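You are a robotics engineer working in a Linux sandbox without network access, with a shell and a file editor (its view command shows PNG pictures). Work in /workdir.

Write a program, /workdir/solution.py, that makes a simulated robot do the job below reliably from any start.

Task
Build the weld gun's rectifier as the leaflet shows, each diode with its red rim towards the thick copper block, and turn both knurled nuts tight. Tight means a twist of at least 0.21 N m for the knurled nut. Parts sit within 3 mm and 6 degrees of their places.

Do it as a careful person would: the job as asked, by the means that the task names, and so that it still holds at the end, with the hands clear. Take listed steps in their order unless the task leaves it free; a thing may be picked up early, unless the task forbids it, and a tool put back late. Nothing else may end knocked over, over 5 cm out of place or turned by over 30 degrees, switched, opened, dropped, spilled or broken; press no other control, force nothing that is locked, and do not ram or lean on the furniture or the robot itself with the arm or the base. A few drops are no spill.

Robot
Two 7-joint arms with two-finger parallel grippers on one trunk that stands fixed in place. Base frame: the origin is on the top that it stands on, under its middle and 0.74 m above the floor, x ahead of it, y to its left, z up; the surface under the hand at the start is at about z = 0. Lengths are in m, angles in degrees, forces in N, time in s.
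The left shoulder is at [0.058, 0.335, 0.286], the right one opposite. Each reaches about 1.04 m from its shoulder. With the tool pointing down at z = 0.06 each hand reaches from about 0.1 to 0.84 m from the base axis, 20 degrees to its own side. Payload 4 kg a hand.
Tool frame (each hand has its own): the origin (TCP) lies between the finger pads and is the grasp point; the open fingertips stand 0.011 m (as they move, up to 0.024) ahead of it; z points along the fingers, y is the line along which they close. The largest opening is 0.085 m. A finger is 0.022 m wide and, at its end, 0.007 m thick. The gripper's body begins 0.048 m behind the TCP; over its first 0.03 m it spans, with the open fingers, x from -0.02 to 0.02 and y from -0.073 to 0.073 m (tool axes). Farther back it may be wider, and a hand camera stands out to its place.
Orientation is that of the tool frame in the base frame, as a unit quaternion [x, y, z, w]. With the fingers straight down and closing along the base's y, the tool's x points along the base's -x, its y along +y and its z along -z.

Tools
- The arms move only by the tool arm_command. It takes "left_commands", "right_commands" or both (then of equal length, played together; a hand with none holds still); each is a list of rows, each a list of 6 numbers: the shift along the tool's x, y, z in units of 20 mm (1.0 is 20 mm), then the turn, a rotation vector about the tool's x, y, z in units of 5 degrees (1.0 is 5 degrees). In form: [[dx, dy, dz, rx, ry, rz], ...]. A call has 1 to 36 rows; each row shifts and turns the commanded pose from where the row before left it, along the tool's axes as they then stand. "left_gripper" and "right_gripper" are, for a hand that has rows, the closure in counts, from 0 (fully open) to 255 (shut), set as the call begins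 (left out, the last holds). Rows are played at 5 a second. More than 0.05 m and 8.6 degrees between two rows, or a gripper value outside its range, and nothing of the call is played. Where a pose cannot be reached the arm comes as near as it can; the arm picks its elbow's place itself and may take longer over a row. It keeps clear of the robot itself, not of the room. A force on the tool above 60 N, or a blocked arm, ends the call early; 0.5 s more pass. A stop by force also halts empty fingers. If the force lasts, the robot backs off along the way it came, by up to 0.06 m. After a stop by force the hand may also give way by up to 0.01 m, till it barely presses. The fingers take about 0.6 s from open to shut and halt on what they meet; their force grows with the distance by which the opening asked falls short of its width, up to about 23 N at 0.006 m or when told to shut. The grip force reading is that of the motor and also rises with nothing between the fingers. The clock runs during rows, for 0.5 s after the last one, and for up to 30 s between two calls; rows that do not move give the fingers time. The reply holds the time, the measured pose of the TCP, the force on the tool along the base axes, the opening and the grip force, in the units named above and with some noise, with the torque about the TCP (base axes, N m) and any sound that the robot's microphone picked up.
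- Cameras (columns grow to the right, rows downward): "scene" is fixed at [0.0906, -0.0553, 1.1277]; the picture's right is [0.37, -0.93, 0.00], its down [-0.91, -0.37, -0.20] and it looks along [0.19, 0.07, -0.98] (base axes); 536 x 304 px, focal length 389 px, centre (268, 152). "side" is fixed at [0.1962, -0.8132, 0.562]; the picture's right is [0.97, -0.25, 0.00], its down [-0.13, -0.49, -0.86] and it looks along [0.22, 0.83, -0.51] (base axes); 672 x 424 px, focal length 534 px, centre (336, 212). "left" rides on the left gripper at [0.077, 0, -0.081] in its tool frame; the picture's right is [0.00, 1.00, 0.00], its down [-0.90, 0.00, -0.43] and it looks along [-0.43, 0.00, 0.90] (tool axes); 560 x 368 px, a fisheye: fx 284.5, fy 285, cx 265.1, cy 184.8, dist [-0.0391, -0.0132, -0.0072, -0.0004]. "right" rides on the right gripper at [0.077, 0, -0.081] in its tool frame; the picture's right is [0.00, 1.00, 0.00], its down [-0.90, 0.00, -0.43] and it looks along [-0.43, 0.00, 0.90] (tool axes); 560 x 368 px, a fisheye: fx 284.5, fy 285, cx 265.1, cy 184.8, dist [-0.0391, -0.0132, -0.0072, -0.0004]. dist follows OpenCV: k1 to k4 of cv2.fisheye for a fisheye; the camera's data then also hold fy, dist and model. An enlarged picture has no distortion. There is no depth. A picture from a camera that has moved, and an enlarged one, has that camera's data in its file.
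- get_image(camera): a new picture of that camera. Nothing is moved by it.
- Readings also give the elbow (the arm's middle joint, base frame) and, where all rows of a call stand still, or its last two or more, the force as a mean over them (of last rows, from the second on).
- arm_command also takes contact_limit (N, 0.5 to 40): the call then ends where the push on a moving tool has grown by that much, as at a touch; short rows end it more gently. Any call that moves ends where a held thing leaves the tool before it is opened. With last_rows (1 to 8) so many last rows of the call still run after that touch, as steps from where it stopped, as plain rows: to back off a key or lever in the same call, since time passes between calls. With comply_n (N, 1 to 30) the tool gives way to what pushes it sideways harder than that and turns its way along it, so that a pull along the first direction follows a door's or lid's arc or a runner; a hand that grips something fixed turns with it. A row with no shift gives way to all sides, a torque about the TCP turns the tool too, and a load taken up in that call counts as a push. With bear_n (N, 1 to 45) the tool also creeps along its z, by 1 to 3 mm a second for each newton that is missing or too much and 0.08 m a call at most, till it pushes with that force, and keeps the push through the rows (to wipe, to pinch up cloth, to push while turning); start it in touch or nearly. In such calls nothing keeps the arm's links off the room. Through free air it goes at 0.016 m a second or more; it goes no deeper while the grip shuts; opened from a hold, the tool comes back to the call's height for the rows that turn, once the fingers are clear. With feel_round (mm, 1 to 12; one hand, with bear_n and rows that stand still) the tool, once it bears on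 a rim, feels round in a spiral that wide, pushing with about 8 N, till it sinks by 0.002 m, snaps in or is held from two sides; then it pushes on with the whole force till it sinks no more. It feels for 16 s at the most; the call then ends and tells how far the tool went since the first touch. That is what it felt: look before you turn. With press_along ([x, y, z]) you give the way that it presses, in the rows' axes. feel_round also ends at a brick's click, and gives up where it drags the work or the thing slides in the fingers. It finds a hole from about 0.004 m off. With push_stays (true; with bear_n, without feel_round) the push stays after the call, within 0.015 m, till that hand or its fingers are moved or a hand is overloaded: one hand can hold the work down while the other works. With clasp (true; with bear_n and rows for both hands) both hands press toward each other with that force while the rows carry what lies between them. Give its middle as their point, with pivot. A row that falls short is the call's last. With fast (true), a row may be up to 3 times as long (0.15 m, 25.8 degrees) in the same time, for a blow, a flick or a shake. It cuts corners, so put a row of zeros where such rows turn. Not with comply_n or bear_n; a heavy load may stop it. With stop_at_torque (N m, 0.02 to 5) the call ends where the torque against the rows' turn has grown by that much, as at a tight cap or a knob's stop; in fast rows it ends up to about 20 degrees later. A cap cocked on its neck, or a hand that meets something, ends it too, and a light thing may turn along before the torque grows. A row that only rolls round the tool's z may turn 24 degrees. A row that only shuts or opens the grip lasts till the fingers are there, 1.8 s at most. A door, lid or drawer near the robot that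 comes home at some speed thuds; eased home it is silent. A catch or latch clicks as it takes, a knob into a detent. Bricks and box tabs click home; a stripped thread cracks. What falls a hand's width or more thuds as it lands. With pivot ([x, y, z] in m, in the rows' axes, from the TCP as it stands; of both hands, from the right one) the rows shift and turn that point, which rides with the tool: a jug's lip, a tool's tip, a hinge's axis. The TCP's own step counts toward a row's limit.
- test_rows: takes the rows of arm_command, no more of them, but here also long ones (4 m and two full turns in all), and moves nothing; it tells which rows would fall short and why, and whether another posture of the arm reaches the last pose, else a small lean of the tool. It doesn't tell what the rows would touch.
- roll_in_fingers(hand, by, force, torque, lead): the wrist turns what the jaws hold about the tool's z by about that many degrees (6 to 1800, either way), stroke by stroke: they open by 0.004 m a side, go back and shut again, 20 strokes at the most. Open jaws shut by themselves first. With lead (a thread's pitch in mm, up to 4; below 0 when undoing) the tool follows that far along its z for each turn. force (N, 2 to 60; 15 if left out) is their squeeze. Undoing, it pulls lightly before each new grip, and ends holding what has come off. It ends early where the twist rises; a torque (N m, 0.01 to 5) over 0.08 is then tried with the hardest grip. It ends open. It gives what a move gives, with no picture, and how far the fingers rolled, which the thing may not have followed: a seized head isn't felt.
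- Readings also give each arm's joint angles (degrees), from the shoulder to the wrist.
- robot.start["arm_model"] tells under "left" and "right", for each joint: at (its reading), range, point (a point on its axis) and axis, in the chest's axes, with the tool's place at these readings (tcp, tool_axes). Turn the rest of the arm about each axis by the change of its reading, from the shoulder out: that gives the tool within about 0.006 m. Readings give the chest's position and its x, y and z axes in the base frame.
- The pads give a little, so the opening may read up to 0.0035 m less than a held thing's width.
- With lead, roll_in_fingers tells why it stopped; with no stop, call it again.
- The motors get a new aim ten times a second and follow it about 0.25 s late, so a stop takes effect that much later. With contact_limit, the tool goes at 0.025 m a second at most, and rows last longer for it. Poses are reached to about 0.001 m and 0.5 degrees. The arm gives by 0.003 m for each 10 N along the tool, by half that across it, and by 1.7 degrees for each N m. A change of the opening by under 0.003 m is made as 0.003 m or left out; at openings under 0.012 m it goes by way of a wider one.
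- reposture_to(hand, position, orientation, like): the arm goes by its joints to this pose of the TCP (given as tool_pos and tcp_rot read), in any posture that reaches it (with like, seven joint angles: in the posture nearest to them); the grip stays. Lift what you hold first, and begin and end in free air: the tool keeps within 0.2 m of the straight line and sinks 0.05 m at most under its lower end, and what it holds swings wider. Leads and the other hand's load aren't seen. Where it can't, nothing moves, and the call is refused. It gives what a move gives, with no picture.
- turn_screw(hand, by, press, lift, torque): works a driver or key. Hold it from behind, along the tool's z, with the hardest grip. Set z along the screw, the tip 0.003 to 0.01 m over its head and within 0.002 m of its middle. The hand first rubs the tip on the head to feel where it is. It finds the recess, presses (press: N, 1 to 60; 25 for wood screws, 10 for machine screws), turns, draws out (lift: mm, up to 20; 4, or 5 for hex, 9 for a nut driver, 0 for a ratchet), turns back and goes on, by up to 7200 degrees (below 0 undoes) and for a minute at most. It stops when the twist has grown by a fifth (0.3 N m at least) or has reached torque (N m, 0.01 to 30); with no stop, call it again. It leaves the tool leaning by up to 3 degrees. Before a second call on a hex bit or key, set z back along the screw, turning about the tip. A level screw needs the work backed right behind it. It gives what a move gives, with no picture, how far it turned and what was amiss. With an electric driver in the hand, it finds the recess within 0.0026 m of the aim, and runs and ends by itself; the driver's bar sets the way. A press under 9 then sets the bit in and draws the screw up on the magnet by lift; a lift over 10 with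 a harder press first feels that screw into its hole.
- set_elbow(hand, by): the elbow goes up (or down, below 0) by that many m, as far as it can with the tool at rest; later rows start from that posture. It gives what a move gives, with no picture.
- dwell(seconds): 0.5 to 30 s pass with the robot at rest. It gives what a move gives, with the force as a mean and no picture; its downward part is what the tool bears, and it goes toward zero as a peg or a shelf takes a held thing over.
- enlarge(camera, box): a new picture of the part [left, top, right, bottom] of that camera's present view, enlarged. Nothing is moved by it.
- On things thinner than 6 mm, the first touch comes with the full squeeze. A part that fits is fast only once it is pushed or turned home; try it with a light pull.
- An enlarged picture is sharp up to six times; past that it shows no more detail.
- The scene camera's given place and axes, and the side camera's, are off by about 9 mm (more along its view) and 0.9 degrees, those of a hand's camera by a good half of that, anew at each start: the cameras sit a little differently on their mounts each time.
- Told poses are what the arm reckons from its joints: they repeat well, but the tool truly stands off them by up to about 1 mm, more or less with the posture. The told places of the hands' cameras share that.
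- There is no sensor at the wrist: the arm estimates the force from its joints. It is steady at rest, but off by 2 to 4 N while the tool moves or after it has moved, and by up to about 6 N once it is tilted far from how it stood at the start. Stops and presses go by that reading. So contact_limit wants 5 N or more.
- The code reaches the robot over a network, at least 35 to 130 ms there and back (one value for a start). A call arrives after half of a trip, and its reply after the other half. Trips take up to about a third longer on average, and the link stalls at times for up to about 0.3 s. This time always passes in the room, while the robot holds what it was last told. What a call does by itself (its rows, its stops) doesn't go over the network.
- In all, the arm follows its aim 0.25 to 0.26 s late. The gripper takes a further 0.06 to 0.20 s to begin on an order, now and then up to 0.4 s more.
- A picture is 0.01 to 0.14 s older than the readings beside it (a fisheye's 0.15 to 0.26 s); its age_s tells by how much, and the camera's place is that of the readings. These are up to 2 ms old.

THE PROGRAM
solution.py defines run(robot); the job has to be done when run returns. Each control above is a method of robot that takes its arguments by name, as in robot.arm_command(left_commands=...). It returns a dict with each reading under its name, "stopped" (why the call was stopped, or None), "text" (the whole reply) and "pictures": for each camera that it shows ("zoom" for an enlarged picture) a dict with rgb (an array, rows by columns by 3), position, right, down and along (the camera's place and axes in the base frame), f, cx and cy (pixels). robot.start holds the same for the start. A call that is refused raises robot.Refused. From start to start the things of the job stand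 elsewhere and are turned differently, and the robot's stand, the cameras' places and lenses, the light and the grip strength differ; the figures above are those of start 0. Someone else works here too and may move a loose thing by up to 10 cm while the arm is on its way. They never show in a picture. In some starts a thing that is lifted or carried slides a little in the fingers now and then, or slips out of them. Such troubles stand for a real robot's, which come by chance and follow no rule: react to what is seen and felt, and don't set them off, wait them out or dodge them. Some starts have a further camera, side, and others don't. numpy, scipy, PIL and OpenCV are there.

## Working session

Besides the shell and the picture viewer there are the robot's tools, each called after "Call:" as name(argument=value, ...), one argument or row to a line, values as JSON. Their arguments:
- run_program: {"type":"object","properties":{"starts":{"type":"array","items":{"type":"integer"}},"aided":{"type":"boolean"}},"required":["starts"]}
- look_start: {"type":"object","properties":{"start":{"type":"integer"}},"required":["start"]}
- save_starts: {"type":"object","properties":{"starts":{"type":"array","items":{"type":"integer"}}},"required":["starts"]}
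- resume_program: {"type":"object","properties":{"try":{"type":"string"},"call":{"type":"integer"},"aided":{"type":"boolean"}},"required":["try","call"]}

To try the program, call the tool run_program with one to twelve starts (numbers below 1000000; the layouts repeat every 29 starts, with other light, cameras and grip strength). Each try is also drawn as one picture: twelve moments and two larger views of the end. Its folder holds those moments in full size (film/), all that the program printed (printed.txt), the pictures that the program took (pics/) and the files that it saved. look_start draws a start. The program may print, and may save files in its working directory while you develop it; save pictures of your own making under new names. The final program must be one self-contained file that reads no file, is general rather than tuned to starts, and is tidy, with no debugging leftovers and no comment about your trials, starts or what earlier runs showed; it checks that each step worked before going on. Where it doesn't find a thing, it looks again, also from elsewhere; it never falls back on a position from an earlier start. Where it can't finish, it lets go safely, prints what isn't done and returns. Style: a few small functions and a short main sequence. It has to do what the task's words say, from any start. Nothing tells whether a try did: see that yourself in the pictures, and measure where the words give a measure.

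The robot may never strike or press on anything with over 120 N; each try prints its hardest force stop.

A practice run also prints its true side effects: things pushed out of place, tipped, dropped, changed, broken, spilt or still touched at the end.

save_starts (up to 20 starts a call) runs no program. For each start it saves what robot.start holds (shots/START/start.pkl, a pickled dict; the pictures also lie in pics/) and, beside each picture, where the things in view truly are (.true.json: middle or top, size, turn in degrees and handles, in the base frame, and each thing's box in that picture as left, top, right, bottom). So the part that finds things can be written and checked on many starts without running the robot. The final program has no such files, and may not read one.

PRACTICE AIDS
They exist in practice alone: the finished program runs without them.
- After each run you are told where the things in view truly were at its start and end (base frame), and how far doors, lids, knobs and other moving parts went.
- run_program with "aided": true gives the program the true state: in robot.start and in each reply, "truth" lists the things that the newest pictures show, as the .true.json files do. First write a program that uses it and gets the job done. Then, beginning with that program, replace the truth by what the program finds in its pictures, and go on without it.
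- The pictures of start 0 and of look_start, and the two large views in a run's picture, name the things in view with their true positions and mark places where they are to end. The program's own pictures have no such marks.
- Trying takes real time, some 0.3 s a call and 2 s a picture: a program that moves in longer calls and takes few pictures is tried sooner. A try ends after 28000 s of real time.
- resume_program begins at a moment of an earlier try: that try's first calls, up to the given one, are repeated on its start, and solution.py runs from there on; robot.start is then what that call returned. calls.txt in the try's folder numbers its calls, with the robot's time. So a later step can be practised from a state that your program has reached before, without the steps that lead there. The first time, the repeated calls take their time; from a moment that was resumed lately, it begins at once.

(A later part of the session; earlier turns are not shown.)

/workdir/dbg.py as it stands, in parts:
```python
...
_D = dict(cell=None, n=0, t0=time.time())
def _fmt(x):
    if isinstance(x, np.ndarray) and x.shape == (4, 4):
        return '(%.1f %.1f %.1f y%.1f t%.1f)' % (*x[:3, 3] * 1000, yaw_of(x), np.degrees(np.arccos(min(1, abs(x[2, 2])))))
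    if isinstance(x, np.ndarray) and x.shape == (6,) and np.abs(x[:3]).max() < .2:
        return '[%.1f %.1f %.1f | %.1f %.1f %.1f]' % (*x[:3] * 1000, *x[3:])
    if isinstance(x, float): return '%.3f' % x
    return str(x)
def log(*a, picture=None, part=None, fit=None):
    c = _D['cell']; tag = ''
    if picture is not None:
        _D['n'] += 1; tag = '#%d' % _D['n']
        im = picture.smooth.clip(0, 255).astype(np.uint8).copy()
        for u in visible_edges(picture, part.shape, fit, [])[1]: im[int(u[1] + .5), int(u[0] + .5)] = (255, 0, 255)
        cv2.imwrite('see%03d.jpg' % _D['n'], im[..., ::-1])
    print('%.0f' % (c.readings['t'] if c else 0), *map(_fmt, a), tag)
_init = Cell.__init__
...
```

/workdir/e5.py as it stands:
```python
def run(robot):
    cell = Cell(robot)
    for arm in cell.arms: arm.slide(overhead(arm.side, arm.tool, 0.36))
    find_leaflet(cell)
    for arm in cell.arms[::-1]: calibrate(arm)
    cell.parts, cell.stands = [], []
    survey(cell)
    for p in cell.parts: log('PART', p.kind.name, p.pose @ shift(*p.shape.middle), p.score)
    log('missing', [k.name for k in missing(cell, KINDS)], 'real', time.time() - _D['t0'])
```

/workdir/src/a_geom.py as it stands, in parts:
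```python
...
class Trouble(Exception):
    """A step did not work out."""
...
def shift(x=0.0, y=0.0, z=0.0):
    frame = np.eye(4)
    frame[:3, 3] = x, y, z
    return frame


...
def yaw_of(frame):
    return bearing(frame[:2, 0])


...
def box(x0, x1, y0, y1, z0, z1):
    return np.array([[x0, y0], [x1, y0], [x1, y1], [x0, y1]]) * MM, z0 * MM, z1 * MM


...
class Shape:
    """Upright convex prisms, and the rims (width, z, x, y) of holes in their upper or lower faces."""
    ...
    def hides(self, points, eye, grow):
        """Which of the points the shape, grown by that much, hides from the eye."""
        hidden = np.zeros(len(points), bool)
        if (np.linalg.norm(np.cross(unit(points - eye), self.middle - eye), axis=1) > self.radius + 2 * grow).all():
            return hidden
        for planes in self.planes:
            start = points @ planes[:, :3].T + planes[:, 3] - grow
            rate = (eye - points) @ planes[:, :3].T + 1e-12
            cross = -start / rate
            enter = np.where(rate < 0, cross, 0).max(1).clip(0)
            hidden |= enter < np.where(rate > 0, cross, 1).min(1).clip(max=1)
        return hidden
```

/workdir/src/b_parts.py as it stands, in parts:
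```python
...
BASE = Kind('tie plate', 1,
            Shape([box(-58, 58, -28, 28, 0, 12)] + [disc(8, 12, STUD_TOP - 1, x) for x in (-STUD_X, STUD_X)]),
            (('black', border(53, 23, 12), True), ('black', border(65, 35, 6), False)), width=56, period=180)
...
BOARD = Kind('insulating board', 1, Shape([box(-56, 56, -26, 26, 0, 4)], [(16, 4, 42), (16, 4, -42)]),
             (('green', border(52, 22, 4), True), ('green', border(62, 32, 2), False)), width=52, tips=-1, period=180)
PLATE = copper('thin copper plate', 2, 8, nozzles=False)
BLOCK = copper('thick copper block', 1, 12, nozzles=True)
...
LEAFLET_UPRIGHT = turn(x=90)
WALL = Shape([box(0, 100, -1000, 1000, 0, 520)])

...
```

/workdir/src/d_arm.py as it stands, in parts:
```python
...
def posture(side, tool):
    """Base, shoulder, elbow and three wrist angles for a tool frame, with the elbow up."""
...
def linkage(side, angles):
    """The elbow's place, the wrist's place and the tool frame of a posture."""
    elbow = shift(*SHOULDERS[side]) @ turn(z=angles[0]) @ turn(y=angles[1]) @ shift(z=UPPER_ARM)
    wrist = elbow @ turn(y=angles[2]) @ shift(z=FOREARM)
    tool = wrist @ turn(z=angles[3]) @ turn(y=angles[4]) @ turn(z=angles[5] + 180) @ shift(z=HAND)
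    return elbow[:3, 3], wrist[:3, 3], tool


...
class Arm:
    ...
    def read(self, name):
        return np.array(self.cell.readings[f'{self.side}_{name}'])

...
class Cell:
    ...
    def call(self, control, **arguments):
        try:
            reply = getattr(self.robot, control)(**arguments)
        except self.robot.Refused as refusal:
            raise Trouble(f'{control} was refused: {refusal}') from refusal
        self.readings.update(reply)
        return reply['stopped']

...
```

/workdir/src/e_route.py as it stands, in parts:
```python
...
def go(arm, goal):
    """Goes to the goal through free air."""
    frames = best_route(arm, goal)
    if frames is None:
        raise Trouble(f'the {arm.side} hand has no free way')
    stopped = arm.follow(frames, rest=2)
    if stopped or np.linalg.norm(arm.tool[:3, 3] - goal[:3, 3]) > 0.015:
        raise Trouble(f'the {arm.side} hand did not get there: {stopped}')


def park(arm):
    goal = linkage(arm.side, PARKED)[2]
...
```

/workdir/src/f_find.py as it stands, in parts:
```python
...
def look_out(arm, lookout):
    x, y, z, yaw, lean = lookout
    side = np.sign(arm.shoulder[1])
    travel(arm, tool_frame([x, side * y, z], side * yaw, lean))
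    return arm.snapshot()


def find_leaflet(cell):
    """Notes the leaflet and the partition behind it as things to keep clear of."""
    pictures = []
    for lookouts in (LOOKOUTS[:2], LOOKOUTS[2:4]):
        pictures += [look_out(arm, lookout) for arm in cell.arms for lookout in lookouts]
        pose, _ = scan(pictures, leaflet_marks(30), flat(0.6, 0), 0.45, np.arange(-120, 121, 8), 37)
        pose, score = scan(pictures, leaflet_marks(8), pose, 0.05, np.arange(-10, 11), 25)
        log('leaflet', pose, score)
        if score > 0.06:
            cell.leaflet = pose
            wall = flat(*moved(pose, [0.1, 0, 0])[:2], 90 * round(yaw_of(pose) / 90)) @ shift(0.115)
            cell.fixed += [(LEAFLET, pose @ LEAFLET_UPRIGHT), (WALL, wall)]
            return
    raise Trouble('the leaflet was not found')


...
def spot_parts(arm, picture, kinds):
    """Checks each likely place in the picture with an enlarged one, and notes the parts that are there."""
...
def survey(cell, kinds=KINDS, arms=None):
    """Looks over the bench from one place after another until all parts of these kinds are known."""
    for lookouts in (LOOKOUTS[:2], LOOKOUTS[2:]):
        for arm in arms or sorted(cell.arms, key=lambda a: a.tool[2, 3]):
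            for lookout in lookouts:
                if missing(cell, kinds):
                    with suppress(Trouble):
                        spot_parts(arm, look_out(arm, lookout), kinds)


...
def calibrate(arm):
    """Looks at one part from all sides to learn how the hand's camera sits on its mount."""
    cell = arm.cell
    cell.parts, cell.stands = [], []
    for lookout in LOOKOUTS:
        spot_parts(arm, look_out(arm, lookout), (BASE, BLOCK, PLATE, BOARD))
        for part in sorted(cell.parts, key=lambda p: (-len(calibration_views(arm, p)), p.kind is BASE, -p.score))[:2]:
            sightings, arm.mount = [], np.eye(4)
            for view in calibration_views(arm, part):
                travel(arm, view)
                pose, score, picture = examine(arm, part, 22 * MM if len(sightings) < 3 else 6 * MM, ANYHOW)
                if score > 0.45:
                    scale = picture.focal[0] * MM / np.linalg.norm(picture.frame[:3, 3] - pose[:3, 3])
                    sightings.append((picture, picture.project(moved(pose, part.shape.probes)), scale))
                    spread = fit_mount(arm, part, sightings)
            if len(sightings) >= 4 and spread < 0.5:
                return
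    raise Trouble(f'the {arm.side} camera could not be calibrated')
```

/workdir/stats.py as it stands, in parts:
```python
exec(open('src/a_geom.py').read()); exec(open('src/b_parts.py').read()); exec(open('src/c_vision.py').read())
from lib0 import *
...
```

View /workdir/tmp/m.png

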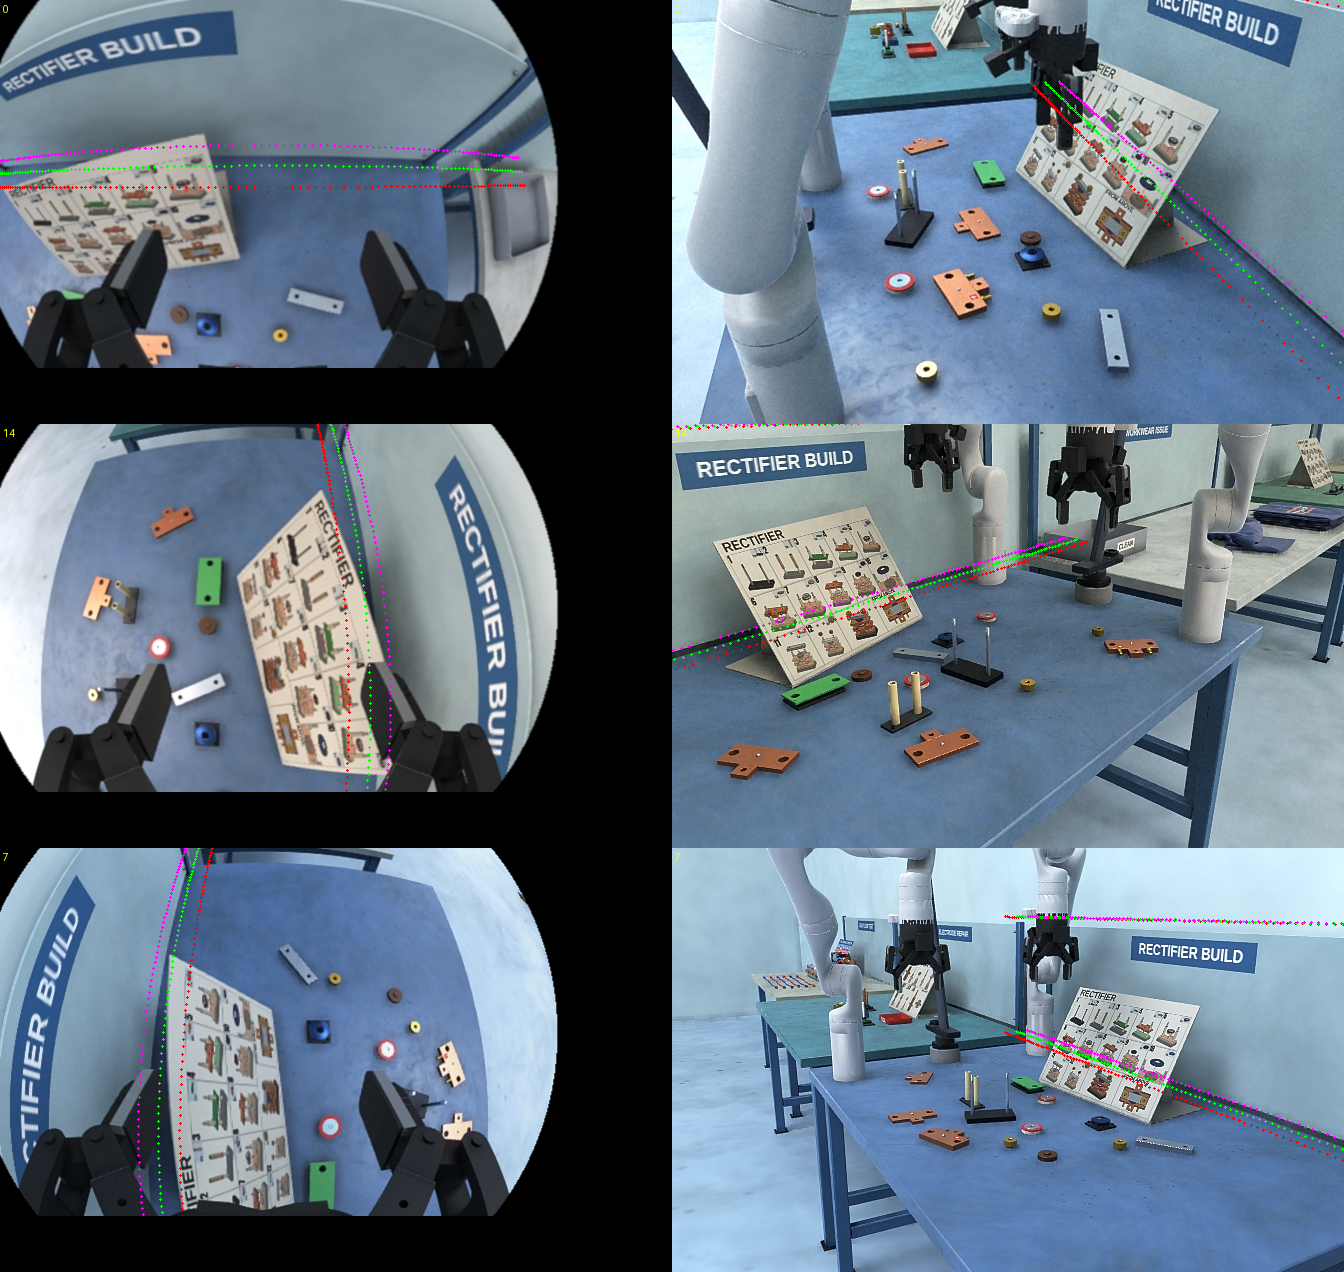

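```bash
cd /workdir && python3 - <<'E'
def sub(p,a,b):
    s=open(p).read(); assert a in s,(p,a); open(p,'w').write(s.replace(a,b))
sub('src/a_geom.py',"""        for planes in self.planes:
            start = points""","""        for planes in (p for p in self.planes if (p @ [*eye, 1]).max() > 0.012):
            start = points""")
sub('src/b_parts.py',"WALL = Shape([box(0, 100, -1000, 1000, 0, 520)])","WALL = Shape([box(155, 255, -1000, 1000, 0, 450)])")
sub('src/f_find.py',"90 * round(yaw_of(pose) / 90)) @ shift(0.115)","90 * round(yaw_of(pose) / 90))")
sub('src/f_find.py',"""        spot_parts(arm, look_out(arm, lookout), (BASE, BLOCK, PLATE, BOARD))
""","""        with suppress(Trouble):
            spot_parts(arm, look_out(arm, lookout), (BASE, BLOCK, PLATE, BOARD))
""")
sub('src/e_route.py',"""        raise Trouble(f'the {arm.side} hand did not get there: {stopped}')
""","""        raise Trouble(f'the {arm.side} hand did not get there: {stopped}')
    if np.linalg.norm(arm.read('elbow') - linkage(arm.side, posture(arm.side, goal))[0]) > 0.08:
        arm.cell.call('set_elbow', hand=arm.side, by=0.3)
""")
sub('dbg.py',"    print('%.0f' % (c.readings['t'] if c else 0), *map(_fmt, a), tag)","    print('%.0f' % (c.readings['t'] if c else 0), *map(_fmt, a), tag, file=_LOG, flush=True)")
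sub('dbg.py',"def _fmt(x):","_LOG = open('log.txt', 'w')\ndef _fmt(x):")
E
cat > dbg_end.py <<'E'
_run = run
def run(robot):
    import traceback
    try: _run(robot)
    except Exception as e:
        log(traceback.format_exc()); print('EXC', repr(e))
    log('real %.0f cpu %.0f' % (time.time() - _D['t0'], time.process_time()))
E
./build.sh dbg.py e5.py dbg_end.py
```

```text
906 solution.py
```

Call:
run_program(
  starts=[0,7,9,14],
)

```text
start 0: the program ran to its end; ended at 122 s after 99 calls; force stops 0; side effects: none; picture: runs/011_start0/film.png
truly, at the start (base frame, m): tie plate middle [0.232, 0.073, 0.056], turned 62.0 degrees; insulating sleeve middle [0.235, 0.219, 0.043], turned -90.0 degrees; insulating sleeve middle [0.235, 0.171, 0.043], turned -90.0 degrees; insulating board middle [0.43, 0.25, 0.016], turned -90.0 degrees; thin copper plate middle [0.352, 0.054, 0.006], turned 99.0 degrees; welding diode middle [0.182, 0.232, 0.007], turned 1.0 degrees; thick copper block middle [0.299, -0.142, 0.008], turned 103.0 degrees; welding diode middle [0.197, -0.096, 0.007], turned 123.0 degrees; thin copper plate middle [0.31, 0.467, 0.006], turned 20.0 degrees; thrust puck middle [0.446, -0.021, 0.007], turned 75.0 degrees; disc spring middle [0.43, -0.085, 0.017], turned -90.0 degrees; steel yoke middle [0.484, -0.306, 0.006], turned -108.0 degrees; knurled nut middle [0.414, -0.233, 0.009], turned -71.0 degrees; knurled nut middle [0.214, -0.302, 0.009], turned -146.0 degrees; leaflet middle [0.63, 0.074, 0.133], turned -79.0 degrees
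truly, at the end (base frame, m): tie plate middle [0.232, 0.073, 0.056], turned 62.0 degrees; insulating sleeve middle [0.235, 0.219, 0.043], turned -90.0 degrees; insulating sleeve middle [0.235, 0.171, 0.043], turned -90.0 degrees; insulating board middle [0.43, 0.25, 0.016], turned -90.0 degrees; thin copper plate middle [0.352, 0.054, 0.006], turned 99.0 degrees; welding diode middle [0.182, 0.232, 0.007], turned 1.0 degrees; thick copper block middle [0.299, -0.142, 0.008], turned 103.0 degrees; welding diode middle [0.197, -0.096, 0.007], turned 123.0 degrees; thin copper plate middle [0.31, 0.467, 0.006], turned 20.0 degrees; thrust puck middle [0.446, -0.021, 0.007], turned 75.0 degrees; disc spring middle [0.43, -0.085, 0.017], turned -90.0 degrees; steel yoke middle [0.484, -0.306, 0.006], turned -108.0 degrees; knurled nut middle [0.414, -0.233, 0.009], turned -71.0 degrees; knurled nut middle [0.214, -0.302, 0.009], turned -146.0 degrees

start 7: the program ran to its end; ended at 153 s after 103 calls; force stops 0; side effects: none; picture: runs/011_start7/film.png
truly, at the start (base frame, m): tie plate middle [0.57, -0.122, 0.056], turned 72.0 degrees; insulating sleeve middle [0.431, -0.115, 0.043], turned 0.0 degrees; insulating sleeve middle [0.479, -0.115, 0.043], turned 0.0 degrees; insulating board middle [0.4, 0.08, 0.016], turned 0.0 degrees; thin copper plate middle [0.489, -0.283, 0.006], turned -93.0 degrees; welding diode middle [0.53, 0.063, 0.007], turned -97.0 degrees; thick copper block middle [0.647, -0.262, 0.008], turned -160.0 degrees; welding diode middle [0.691, -0.078, 0.007], turned -58.0 degrees; thin copper plate middle [0.171, -0.158, 0.006], turned 149.0 degrees; thrust puck middle [0.829, -0.123, 0.007], turned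 -21.0 degrees; disc spring middle [0.735, 0.08, 0.017], turned 0.0 degrees; steel yoke middle [0.901, 0.119, 0.006], turned 34.0 degrees; knurled nut middle [0.745, -0.162, 0.009], turned 137.0 degrees; knurled nut middle [0.86, 0.034, 0.009], turned 72.0 degrees; leaflet middle [0.564, 0.254, 0.133], turned 6.0 degrees
truly, at the end (base frame, m): tie plate middle [0.57, -0.122, 0.056], turned 72.0 degrees; insulating sleeve middle [0.431, -0.115, 0.043], turned 0.0 degrees; insulating sleeve middle [0.479, -0.115, 0.043], turned 0.0 degrees; insulating board middle [0.4, 0.08, 0.016], turned 0.0 degrees; thin copper plate middle [0.489, -0.283, 0.006], turned -93.0 degrees; welding diode middle [0.53, 0.063, 0.007], turned -97.0 degrees; thick copper block middle [0.647, -0.262, 0.008], turned -160.0 degrees; welding diode middle [0.691, -0.078, 0.007], turned -58.0 degrees; thin copper plate middle [0.171, -0.158, 0.006], turned 149.0 degrees; thrust puck middle [0.829, -0.123, 0.007], turned -21.0 degrees; disc spring middle [0.735, 0.08, 0.017], turned 0.0 degrees; steel yoke middle [0.901, 0.119, 0.006], turned 34.0 degrees; knurled nut middle [0.745, -0.162, 0.009], turned 137.0 degrees; knurled nut middle [0.86, 0.034, 0.009], turned 72.0 degrees; leaflet middle [0.564, 0.254, 0.133], turned 6.0 degrees
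EXC Trouble('the right camera could not be calibrated')

start 9: the program ran to its end; ended at 132 s after 122 calls; force stops 0; side effects: none; picture: runs/011_start9/film.png
truly, at the start (base frame, m): tie plate middle [0.039, -0.193, 0.056], turned 93.0 degrees; insulating sleeve middle [0.185, 0.169, 0.043], turned -90.0 degrees; insulating sleeve middle [0.185, 0.121, 0.043], turned -90.0 degrees; insulating board middle [0.38, 0.2, 0.016], turned -90.0 degrees; thin copper plate middle [0.238, 0.002, 0.006], turned -83.0 degrees; welding diode middle [0.31, 0.123, 0.007], turned -87.0 degrees; thick copper block middle [0.259, -0.419, 0.008], turned 24.0 degrees; welding diode middle [0.16, -0.235, 0.007], turned -142.0 degrees; thin copper plate middle [0.245, 0.351, 0.006], turned 128.0 degrees; thrust puck middle [0.263, -0.179, 0.007], turned 89.0 degrees; disc spring middle [0.38, -0.135, 0.017], turned -90.0 degrees; steel yoke middle [0.454, -0.351, 0.006], turned 70.0 degrees; knurled nut middle [0.365, -0.195, 0.009], turned -33.0 degrees; knurled nut middle [0.378, -0.319, 0.009], turned -133.0 degrees; leaflet middle [0.554, -0.041, 0.133], turned -94.0 degrees
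truly, at the end (base frame, m): tie plate middle [0.039, -0.193, 0.056], turned 93.0 degrees; insulating sleeve middle [0.185, 0.169, 0.043], turned -90.0 degrees; insulating sleeve middle [0.185, 0.121, 0.043], turned -90.0 degrees; insulating board middle [0.38, 0.2, 0.016], turned -90.0 degrees; thin copper plate middle [0.238, 0.002, 0.006], turned -83.0 degrees; welding diode middle [0.31, 0.123, 0.007], turned -87.0 degrees; thick copper block middle [0.259, -0.419, 0.008], turned 24.0 degrees; welding diode middle [0.16, -0.235, 0.007], turned -142.0 degrees; thin copper plate middle [0.245, 0.351, 0.006], turned 128.0 degrees; thrust puck middle [0.263, -0.179, 0.007], turned 89.0 degrees; disc spring middle [0.38, -0.135, 0.017], turned -90.0 degrees; steel yoke middle [0.454, -0.351, 0.006], turned 70.0 degrees; knurled nut middle [0.365, -0.195, 0.009], turned -33.0 degrees; knurled nut middle [0.378, -0.319, 0.009], turned -133.0 degrees; leaflet middle [0.554, -0.041, 0.133], turned -94.0 degrees

start 14: the program ran to its end; ended at 79 s after 40 calls; force stops 0; side effects: none; picture: runs/011_start14/film.png
truly, at the start (base frame, m): tie plate middle [0.548, 0.076, 0.056], turned 95.0 degrees; insulating sleeve middle [0.769, 0.115, 0.043], turned -180.0 degrees; insulating sleeve middle [0.721, 0.115, 0.043], turned -180.0 degrees; insulating board middle [0.797, -0.078, 0.016], turned -180.0 degrees; thin copper plate middle [0.762, 0.212, 0.006], turned 166.0 degrees; welding diode middle [0.647, 0.027, 0.007], turned -100.0 degrees; thick copper block middle [0.237, 0.257, 0.008], turned 135.0 degrees; welding diode middle [0.303, -0.112, 0.007], turned 103.0 degrees; thin copper plate middle [0.978, 0.042, 0.006],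 turned -61.0 degrees; thrust puck middle [0.697, -0.079, 0.007], turned 93.0 degrees; disc spring middle [0.465, -0.08, 0.017], turned 180.0 degrees; steel yoke middle [0.56, -0.063, 0.006], turned -65.0 degrees; knurled nut middle [0.209, 0.151, 0.009], turned -90.0 degrees; knurled nut middle [0.525, 0.2, 0.009], turned -92.0 degrees; leaflet middle [0.628, -0.282, 0.133], turned -167.0 degrees
truly, at the end (base frame, m): tie plate middle [0.548, 0.076, 0.056], turned 95.0 degrees; insulating sleeve middle [0.769, 0.115, 0.043], turned -180.0 degrees; insulating sleeve middle [0.721, 0.115, 0.043], turned -180.0 degrees; insulating board middle [0.797, -0.078, 0.016], turned -180.0 degrees; thin copper plate middle [0.762, 0.212, 0.006], turned 166.0 degrees; welding diode middle [0.647, 0.027, 0.007], turned -100.0 degrees; thick copper block middle [0.237, 0.257, 0.008], turned 135.0 degrees; welding diode middle [0.303, -0.112, 0.007], turned 103.0 degrees; thin copper plate middle [0.978, 0.042, 0.006], turned -61.0 degrees; thrust puck middle [0.697, -0.079, 0.007], turned 93.0 degrees; disc spring middle [0.465, -0.08, 0.017], turned 180.0 degrees; steel yoke middle [0.56, -0.063, 0.006], turned -65.0 degrees; knurled nut middle [0.209, 0.151, 0.009], turned -90.0 degrees; knurled nut middle [0.525, 0.2, 0.009], turned -92.0 degrees; leaflet middle [0.628, -0.282, 0.133], turned -167.0 degrees
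EXC Trouble('the right camera could not be calibrated')
```

```bash
cd /workdir; cut -c1-150 runs/011_start0/log.txt | head -150
```

```text
10  go r (658.4 -330.0 724.1 y0.0 t62.0) elbow 0.01 [-6  8 -8 50  2 60 -1] 
16  go l (360.0 200.0 460.0 y0.0 t20.0) elbow 0.06 [-10 -12 -32  90   1  82 -22] 
19  go l (560.0 200.0 480.0 y0.0 t42.0) elbow 0.01 [-10   2 -35  88  21  53 -32] 
22  go l (658.4 330.0 724.1 y0.0 t62.0) elbow 0.03 [-23  10 -33  48  13  61  -6] 
26  go r (360.0 -200.0 460.0 y0.0 t20.0) elbow 0.03 [  7 -11 -20  90   6  82 -27] 
29  go r (560.0 -200.0 480.0 y0.0 t42.0) elbow 0.01 [  5   2 -20  88  20  53 -31] 
29 leaflet (540.3 56.1 0.0 y10.0 t0.0) 0.249 
33  go r (360.0 -200.0 460.0 y0.0 t20.0) elbow 0.03 [  7 -11 -19  91   5  81 -26] 
33   see r tie plate (226.8 112.3 0.0 y152.3 t0.0) d [0.0 -1.1 0.0 | 0.0 0.0 -0.7] score 0.10 edges 0.12 #1
33   see r tie plate (523.2 -703.3 0.0 y89.4 t0.0) d [-0.7 0.2 0.0 | -0.0 -0.0 -0.6] score 0.01 edges 0.02 #2
33   see r thick copper block (291.6 -143.3 -0.1 y-77.6 t0.0) d [1.1 -1.4 -0.1 | 0.0 0.0 3.4] score 0.70 edges 0.73 #3
33   see r thin copper plate (369.4 60.6 0.0 y98.3 t0.0) d [0.5 1.8 0.0 | -0.0 0.0 -0.7] score 0.21 edges 0.32 #4
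33   see r thin copper plate (320.6 460.7 -0.0 y19.4 t0.0) d [1.4 -0.2 -0.0 | -0.0 -0.0 1.4] score 0.52 edges 0.58 #5
33   see r insulating board (436.0 253.2 14.0 y89.8 t0.0) d [3.2 -0.0 -0.0 | -0.0 -0.0 -0.2] score 0.56 edges 0.56 #6
39  go r (291.6 -143.3 170.0 y-91.1 t0.0) elbow 0.04 [  16   12  -26  124    8   46 -138] 
39   see r thick copper block (286.9 -148.8 -0.8 y-77.8 t0.5) d [4.4 -5.8 -0.8 | -0.0 0.5 -0.2] score 0.71 edges 0.77 #7
39   mount [-0.    0.55 -1.15  0.44 -0.11 -0.05] 0.019 
42  go r (248.8 -117.5 280.0 y-31.1 t0.0) elbow 0.00 [ 13   0 -34 112   0  68 -78] 
42   see r thick copper block (293.0 -148.4 1.1 y-77.7 t0.0) d [-1.2 6.0 1.2 | 0.0 -0.0 0.1] score 0.81 edges 0.85 #8
42   mount [ 0.16  4.38  1.56  0.17 -0.18  0.1 ] 0.058 
46  go r (244.9 -181.0 150.0 y38.9 t0.0) elbow 0.04 [  4   8 -38 135   8  39  -9] 
46   see r thick copper block (286.3 -145.2 0.6 y-77.9 t0.2) d [-0.2 -1.3 0.7 | -0.1 -0.2 0.0] score 0.78 edges 0.85 #9
46   mount [ 1.91  2.95  1.43 -0.04 -0.61  0.64] 0.067 
48  go r (315.0 -124.5 300.0 y38.9 t0.0) elbow 0.03 [  4   6 -38 103   4  72  -4] 
48   see r thick copper block (286.1 -143.6 -0.8 y-78.4 t0.4) d [-2.2 -0.8 -0.7 | 0.2 -0.3 0.2] score 0.78 edges 0.82 #10
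48   mount [ 0.09  2.51  1.43 -0.21  0.08 -0.27] 0.082 
54  go r (285.1 -124.4 170.0 y108.9 t0.0) elbow 0.06 [ 13  14 -36 122  12  47  54] 
54   see r thick copper block (286.6 -145.6 -0.3 y-77.5 t0.3) d [0.2 -0.2 -0.3 | -0.0 -0.3 -0.0] score 0.78 edges 0.84 #11
54   mount [ 0.21  2.47  1.51 -0.22  0.08 -0.32] 0.091 
57  go r (340.7 -153.0 260.0 y168.9 t0.0) elbow 0.05 [ -9  11 -47 108   8  65 128] 
57   see r thick copper block (286.3 -145.0 -0.3 y-77.4 t0.8) d [-0.5 -0.3 -0.3 | -0.8 0.1 0.0] score 0.84 edges 0.89 #12
57   mount [ 0.26  2.22  1.7  -0.26  0.07 -0.39] 0.143 
63  go r (658.4 -330.0 724.1 y0.0 t62.0) elbow 0.02 [-11   8 -14  50   4  60  -1] 
67  go l (360.0 200.0 460.0 y0.0 t20.0) elbow 0.08 [-20 -13 -37  90  -2  82 -18] 
67   see l tie plate (236.3 68.4 -0.0 y62.2 t0.0) d [-2.1 1.0 -0.0 | 0.0 -0.0 -0.8] score 0.48 edges 0.48 #13
67   see l tie plate (517.0 762.4 -0.0 y17.8 t0.0) d [-0.5 -0.8 -0.0 | -0.0 0.0 8.8] score 0.02 edges 0.04 #14
67   see l thick copper block (327.1 440.2 -0.0 y29.5 t0.0) d [3.0 -8.7 -0.0 | -0.0 -0.0 11.5] score 0.06 edges 0.13 #15
67   see l thick copper block (368.1 52.6 -0.0 y98.0 t0.0) d [-1.5 -0.6 -0.0 | 0.0 -0.0 -1.0] score 0.00 edges 0.60 #16
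67   see l thick copper block (288.5 -149.3 -0.1 y-78.1 t0.0) d [0.0 -0.4 -0.1 | 0.0 -0.0 2.9] score 0.65 edges 0.68 #17
67   see l thin copper plate (320.9 447.1 0.0 y19.0 t0.0) d [0.2 -2.3 0.0 | 0.0 -0.0 1.0] score 0.42 edges 0.44 #18
67   see l thin copper plate (367.6 51.3 -0.0 y98.0 t0.0) d [-0.4 -0.3 -0.0 | -0.0 0.0 -1.0] score 0.63 edges 0.65 #19
67   see l insulating board (434.3 243.3 14.0 y89.5 t0.0) d [-0.4 0.1 -0.0 | -0.0 0.0 -0.5] score 0.52 edges 0.52 #20
78  go l (367.6 51.3 170.0 y-172.2 t0.0) elbow 0.07 [ 21  27 -30 104  16  54 114] 
78   see l thin copper plate (361.3 58.3 -4.9 y98.3 t1.6) d [7.8 5.3 -4.9 | 1.5 -0.2 0.3] score 0.81 edges 0.84 #21
78   mount [-0.    1.41 -2.95 -1.31 -0.19 -0.09] 0.061 
81  go l (386.5 97.6 280.0 y-112.2 t0.0) elbow 0.03 [ 21  15 -19  95   5  71  72] 
81   see l thin copper plate (363.9 62.3 -1.9 y98.5 t1.8) d [4.6 2.7 -1.9 | -0.1 -1.8 0.2] score 0.87 edges 0.91 #22
81   mount [-0.26  2.5  -4.43 -0.36 -0.48 -0.23] 0.105 
85  go l (323.1 91.6 150.0 y-42.2 t0.0) elbow 0.02 [ 37  19  -7 116   3  45  -3] 
85   see l thin copper plate (364.8 55.9 -0.1 y98.4 t0.5) d [-0.2 -1.0 -0.1 | 0.1 -0.4 0.0] score 0.82 edges 0.86 #23
85   mount [ 0.23  3.25 -4.16 -0.33 -0.46 -0.69] 0.094 
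87  go l (389.8 31.1 300.0 y-42.2 t0.0) elbow 0.02 [37 20 -7 84  2 77 -2] 
87   see l thin copper plate (363.2 56.9 -1.1 y98.9 t0.8) d [0.7 1.1 -1.1 | 0.1 -0.8 0.0] score 0.81 edges 0.85 #24
87   mount [ 0.52  3.78 -3.4  -0.15 -0.57 -0.42] 0.150 
91  go l (385.3 60.6 170.0 y27.8 t0.0) elbow 0.02 [ 46  24  10 103  -5  53 -62] 
91   see l thin copper plate (363.4 56.0 -0.9 y98.6 t2.0) d [-0.1 0.8 -0.9 | -2.0 -0.1 -0.0] score 0.80 edges 0.84 #25
91   mount [ 0.59  3.48 -3.36 -0.18 -0.57 -0.43] 0.226 
95  go l (365.7 1.3 260.0 y87.8 t0.0) elbow 0.04 [  63   22   23   90   -9   70 -126] 
95   see l thin copper plate (363.9 56.0 -0.9 y98.6 t0.2) d [-0.2 0.2 -0.9 | -0.2 -0.0 -0.0] score 0.91 edges 0.95 #26
95   mount [ 0.57  3.6  -3.54 -0.16 -0.57 -0.4 ] 0.214 
99  go l (360.0 200.0 460.0 y0.0 t20.0) elbow 0.04 [ 56 -11  17  91  16  84 -38] 
99   see l tie plate (232.1 72.3 0.0 y62.8 t0.0) d [-0.7 0.5 0.0 | -0.0 0.0 -0.2] score 0.51 edges 0.52 #27
99   see l thick copper block (364.1 57.6 -0.0 y98.6 t0.0) d [-0.3 0.7 -0.0 | 0.0 -0.0 -0.4] score 0.00 edges 0.61 #28
99   see l thick copper block (318.2 447.6 -0.0 y27.6 t0.0) d [1.1 -8.8 -0.0 | -0.0 0.0 9.6] score 0.06 edges 0.14 #29
99   see l thick copper block (286.2 -144.7 -0.1 y-77.4 t0.0) d [1.1 0.4 -0.1 | -0.0 0.0 3.6] score 0.74 edges 0.77 #30
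99   see l thin copper plate (363.7 56.1 -0.0 y98.5 t0.0) d [-0.9 1.2 -0.0 | -0.0 0.0 -0.5] score 0.70 edges 0.73 #31
99   see l thin copper plate (313.0 456.2 -0.1 y19.5 t0.0) d [-1.3 -1.2 -0.1 | -0.0 0.0 1.5] score 0.69 edges 0.73 #32
99   see l insulating board (429.5 250.3 14.0 y90.0 t0.0) d [0.3 0.2 -0.0 | 0.0 0.0 -0.0] score 0.91 edges 0.91 #33
99   see l diode (180.7 232.0 -0.0 y0.2 t0.0) d [-0.4 -1.5 -0.0 | -0.0 -0.0 0.2] score 0.79 edges 0.79 #34
99   see l yoke (483.7 -306.3 -0.0 y71.5 t0.0) d [-0.3 0.2 -0.0 | 0.0 -0.0 -0.5] score 0.30 edges 0.39 #35
99   see l yoke (243.0 -646.8 0.0 y1.7 t0.0) d [-0.2 0.9 0.0 | 0.0 0.0 1.7] score 0.08 edges 0.10 #36
99   see l yoke (797.7 775.3 0.0 y48.2 t0.0) d [8.8 1.4 0.0 | -0.0 0.0 3.2] score 0.06 edges 0.08 #37
99   see l yoke (820.4 654.1 -0.0 y90.0 t0.0) d [0.5 1.3 -0.0 | -0.0 0.0 -0.0] score 0.17 edges 0.30 #38
99   see l thrust puck (445.4 -20.8 -0.0 y-0.4 t0.0) d [0.1 -1.1 -0.0 | 0.0 0.0 -0.4] score 0.63 edges 0.63 #39
99   see l disc spring (428.9 -85.1 14.0 y0.0 t0.0) d [-0.4 0.0 0.0 | -0.0 -0.0 0.0] score 0.75 edges 0.75 #40
99   see l knurled nut (212.5 -302.2 -0.0 y0.1 t0.0) d [-1.6 -3.3 -0.0 | -0.0 -0.0 0.1] score 0.69 edges 0.69 #41
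99   see l knurled nut (412.8 -233.3 -0.0 y0.0 t0.0) d [-0.6 -3.3 -0.0 | -0.0 -0.0 0.0] score 0.67 edges 0.67 #42
99   see l sleeve (237.0 171.7 6.0 y-0.2 t0.0) d [-1.2 -0.5 -0.0 | -0.0 -0.0 -0.2] score 0.68 edges 0.73 #43
99   see l sleeve (237.1 219.0 6.0 y0.0 t0.0) d [-3.5 -0.5 -0.0 | -0.0 0.0 0.0] score 0.67 edges 0.72 #44
105  go l (560.0 200.0 480.0 y0.0 t42.0) elbow 0.00 [ 48   0  24  89  20  53 -30] 
105   see l yoke (1174.0 -411.1 -0.0 y63.0 t0.0) d [0.2 0.1 -0.0 | 0.0 0.0 0.0] score 0.05 edges 0.07 #45
105   see l yoke (684.1 -220.2 0.0 y142.3 t0.0) d [6.4 -2.6 0.0 | 0.0 0.0 -1.7] score 0.17 edges 0.23 #46
105   see l yoke (323.2 -641.3 -0.0 y-0.1 t0.0) d [1.2 5.7 -0.0 | -0.0 -0.0 -0.1] score 0.02 edges 0.03 #47
105   see l yoke (1177.8 -508.8 -0.0 y52.4 t0.0) d [-0.0 5.3 -0.0 | -0.0 -0.0 7.4] score 0.06 edges 0.08 #48
110  go l (658.4 330.0 724.1 y0.0 t62.0) elbow 0.03 [ 29   8  40  51 -13  61   7] 
114  go r (360.0 -200.0 460.0 y0.0 t20.0) elbow 0.04 [  1 -11 -24  90   4  82 -25] 
114   see r diode (196.0 -96.1 -0.0 y0.0 t0.0) d [0.1 0.1 -0.0 | -0.0 -0.0 0.0] score 0.76 edges 0.76 #49
114   see r yoke (138.0 -691.9 0.0 y63.2 t0.0) d [-4.4 0.2 0.0 | 0.0 -0.0 0.2] score 0.36 edges 0.41 #50
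114   see r yoke (698.8 497.9 0.0 y52.0 t0.0) d [-7.9 -0.3 0.0 | 0.0 -0.0 -2.0] score 0.32 edges 0.39 #51
114   see r yoke (-27.4 740.8 0.0 y21.2 t0.0) d [5.2 7.7 0.0 | -0.0 -0.0 3.2] score 0.08 edges 0.10 #52
118  go r (560.0 -200.0 480.0 y0.0 t42.0) elbow 0.01 [  0   2 -25  88  21  53 -31] 
118   see r yoke (625.2 486.1 0.0 y61.6 t0.0) d [-0.6 1.8 0.0 | -0.0 0.0 -1.4] score 0.17 edges 0.26 #53
118   see r yoke (546.3 342.0 -0.0 y71.4 t0.0) d [-5.0 5.1 -0.0 | 0.0 -0.0 8.4] score 0.08 edges 0.12 #54
118   see r yoke (1180.5 494.4 -0.0 y54.0 t0.0) d [-0.2 0.3 -0.0 | -0.0 0.0 -0.0] score 0.09 edges 0.11 #55
118   see r yoke (1173.1 620.6 0.0 y55.1 t0.0) d [-1.8 7.5 0.0 | 0.0 -0.0 1.1] score 0.24 edges 0.32 #56
122  go r (420.0 -360.0 420.0 y40.0 t5.0) elbow 0.01 [-19   4 -12  82  -3  90  47] 
122   see r yoke (483.0 -305.5 -0.0 y72.4 t0.0) d [-2.1 0.4 -0.0 | 0.0 0.0 0.4] score 0.78 edges 0.79 #57
122 PART tie plate (232.1 72.3 55.0 y62.8 t0.0) 0.505 
122 PART thick copper block (297.9 -142.0 7.9 y-77.4 t0.0) 0.739 
122 PART thin copper plate (351.8 54.4 6.0 y98.5 t0.0) 0.697 
122 PART thin copper plate (309.0 467.5 5.9 y19.5 t0.0) 0.694 
122 PART insulating board (429.5 250.3 16.0 y90.0 t0.0) 0.908 
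122 PART diode (180.7 232.0 7.0 y0.2 t0.0) 0.788 
122 PART thrust puck (445.4 -20.8 7.0 y-0.4 t0.0) 0.631 
122 PART disc spring (428.9 -85.1 17.0 y0.0 t0.0) 0.747 
122 PART knurled nut (212.5 -302.2 8.5 y0.1 t0.0) 0.691 
122 PART knurled nut (412.8 -233.3 8.5 y0.0 t0.0) 0.667 
122 PART sleeve (237.0 171.7 43.5 y-0.2 t0.0) 0.679 
122 PART sleeve (237.1 219.0 43.5 y0.0 t0.0) 0.671 
122 PART diode (196.0 -96.1 7.0 y0.0 t0.0) 0.759 
122 PART yoke (483.0 -305.5 6.0 y72.4 t0.0) 0.781 
122 missing [] real 194.655 
122 real 195 cpu 12 
```

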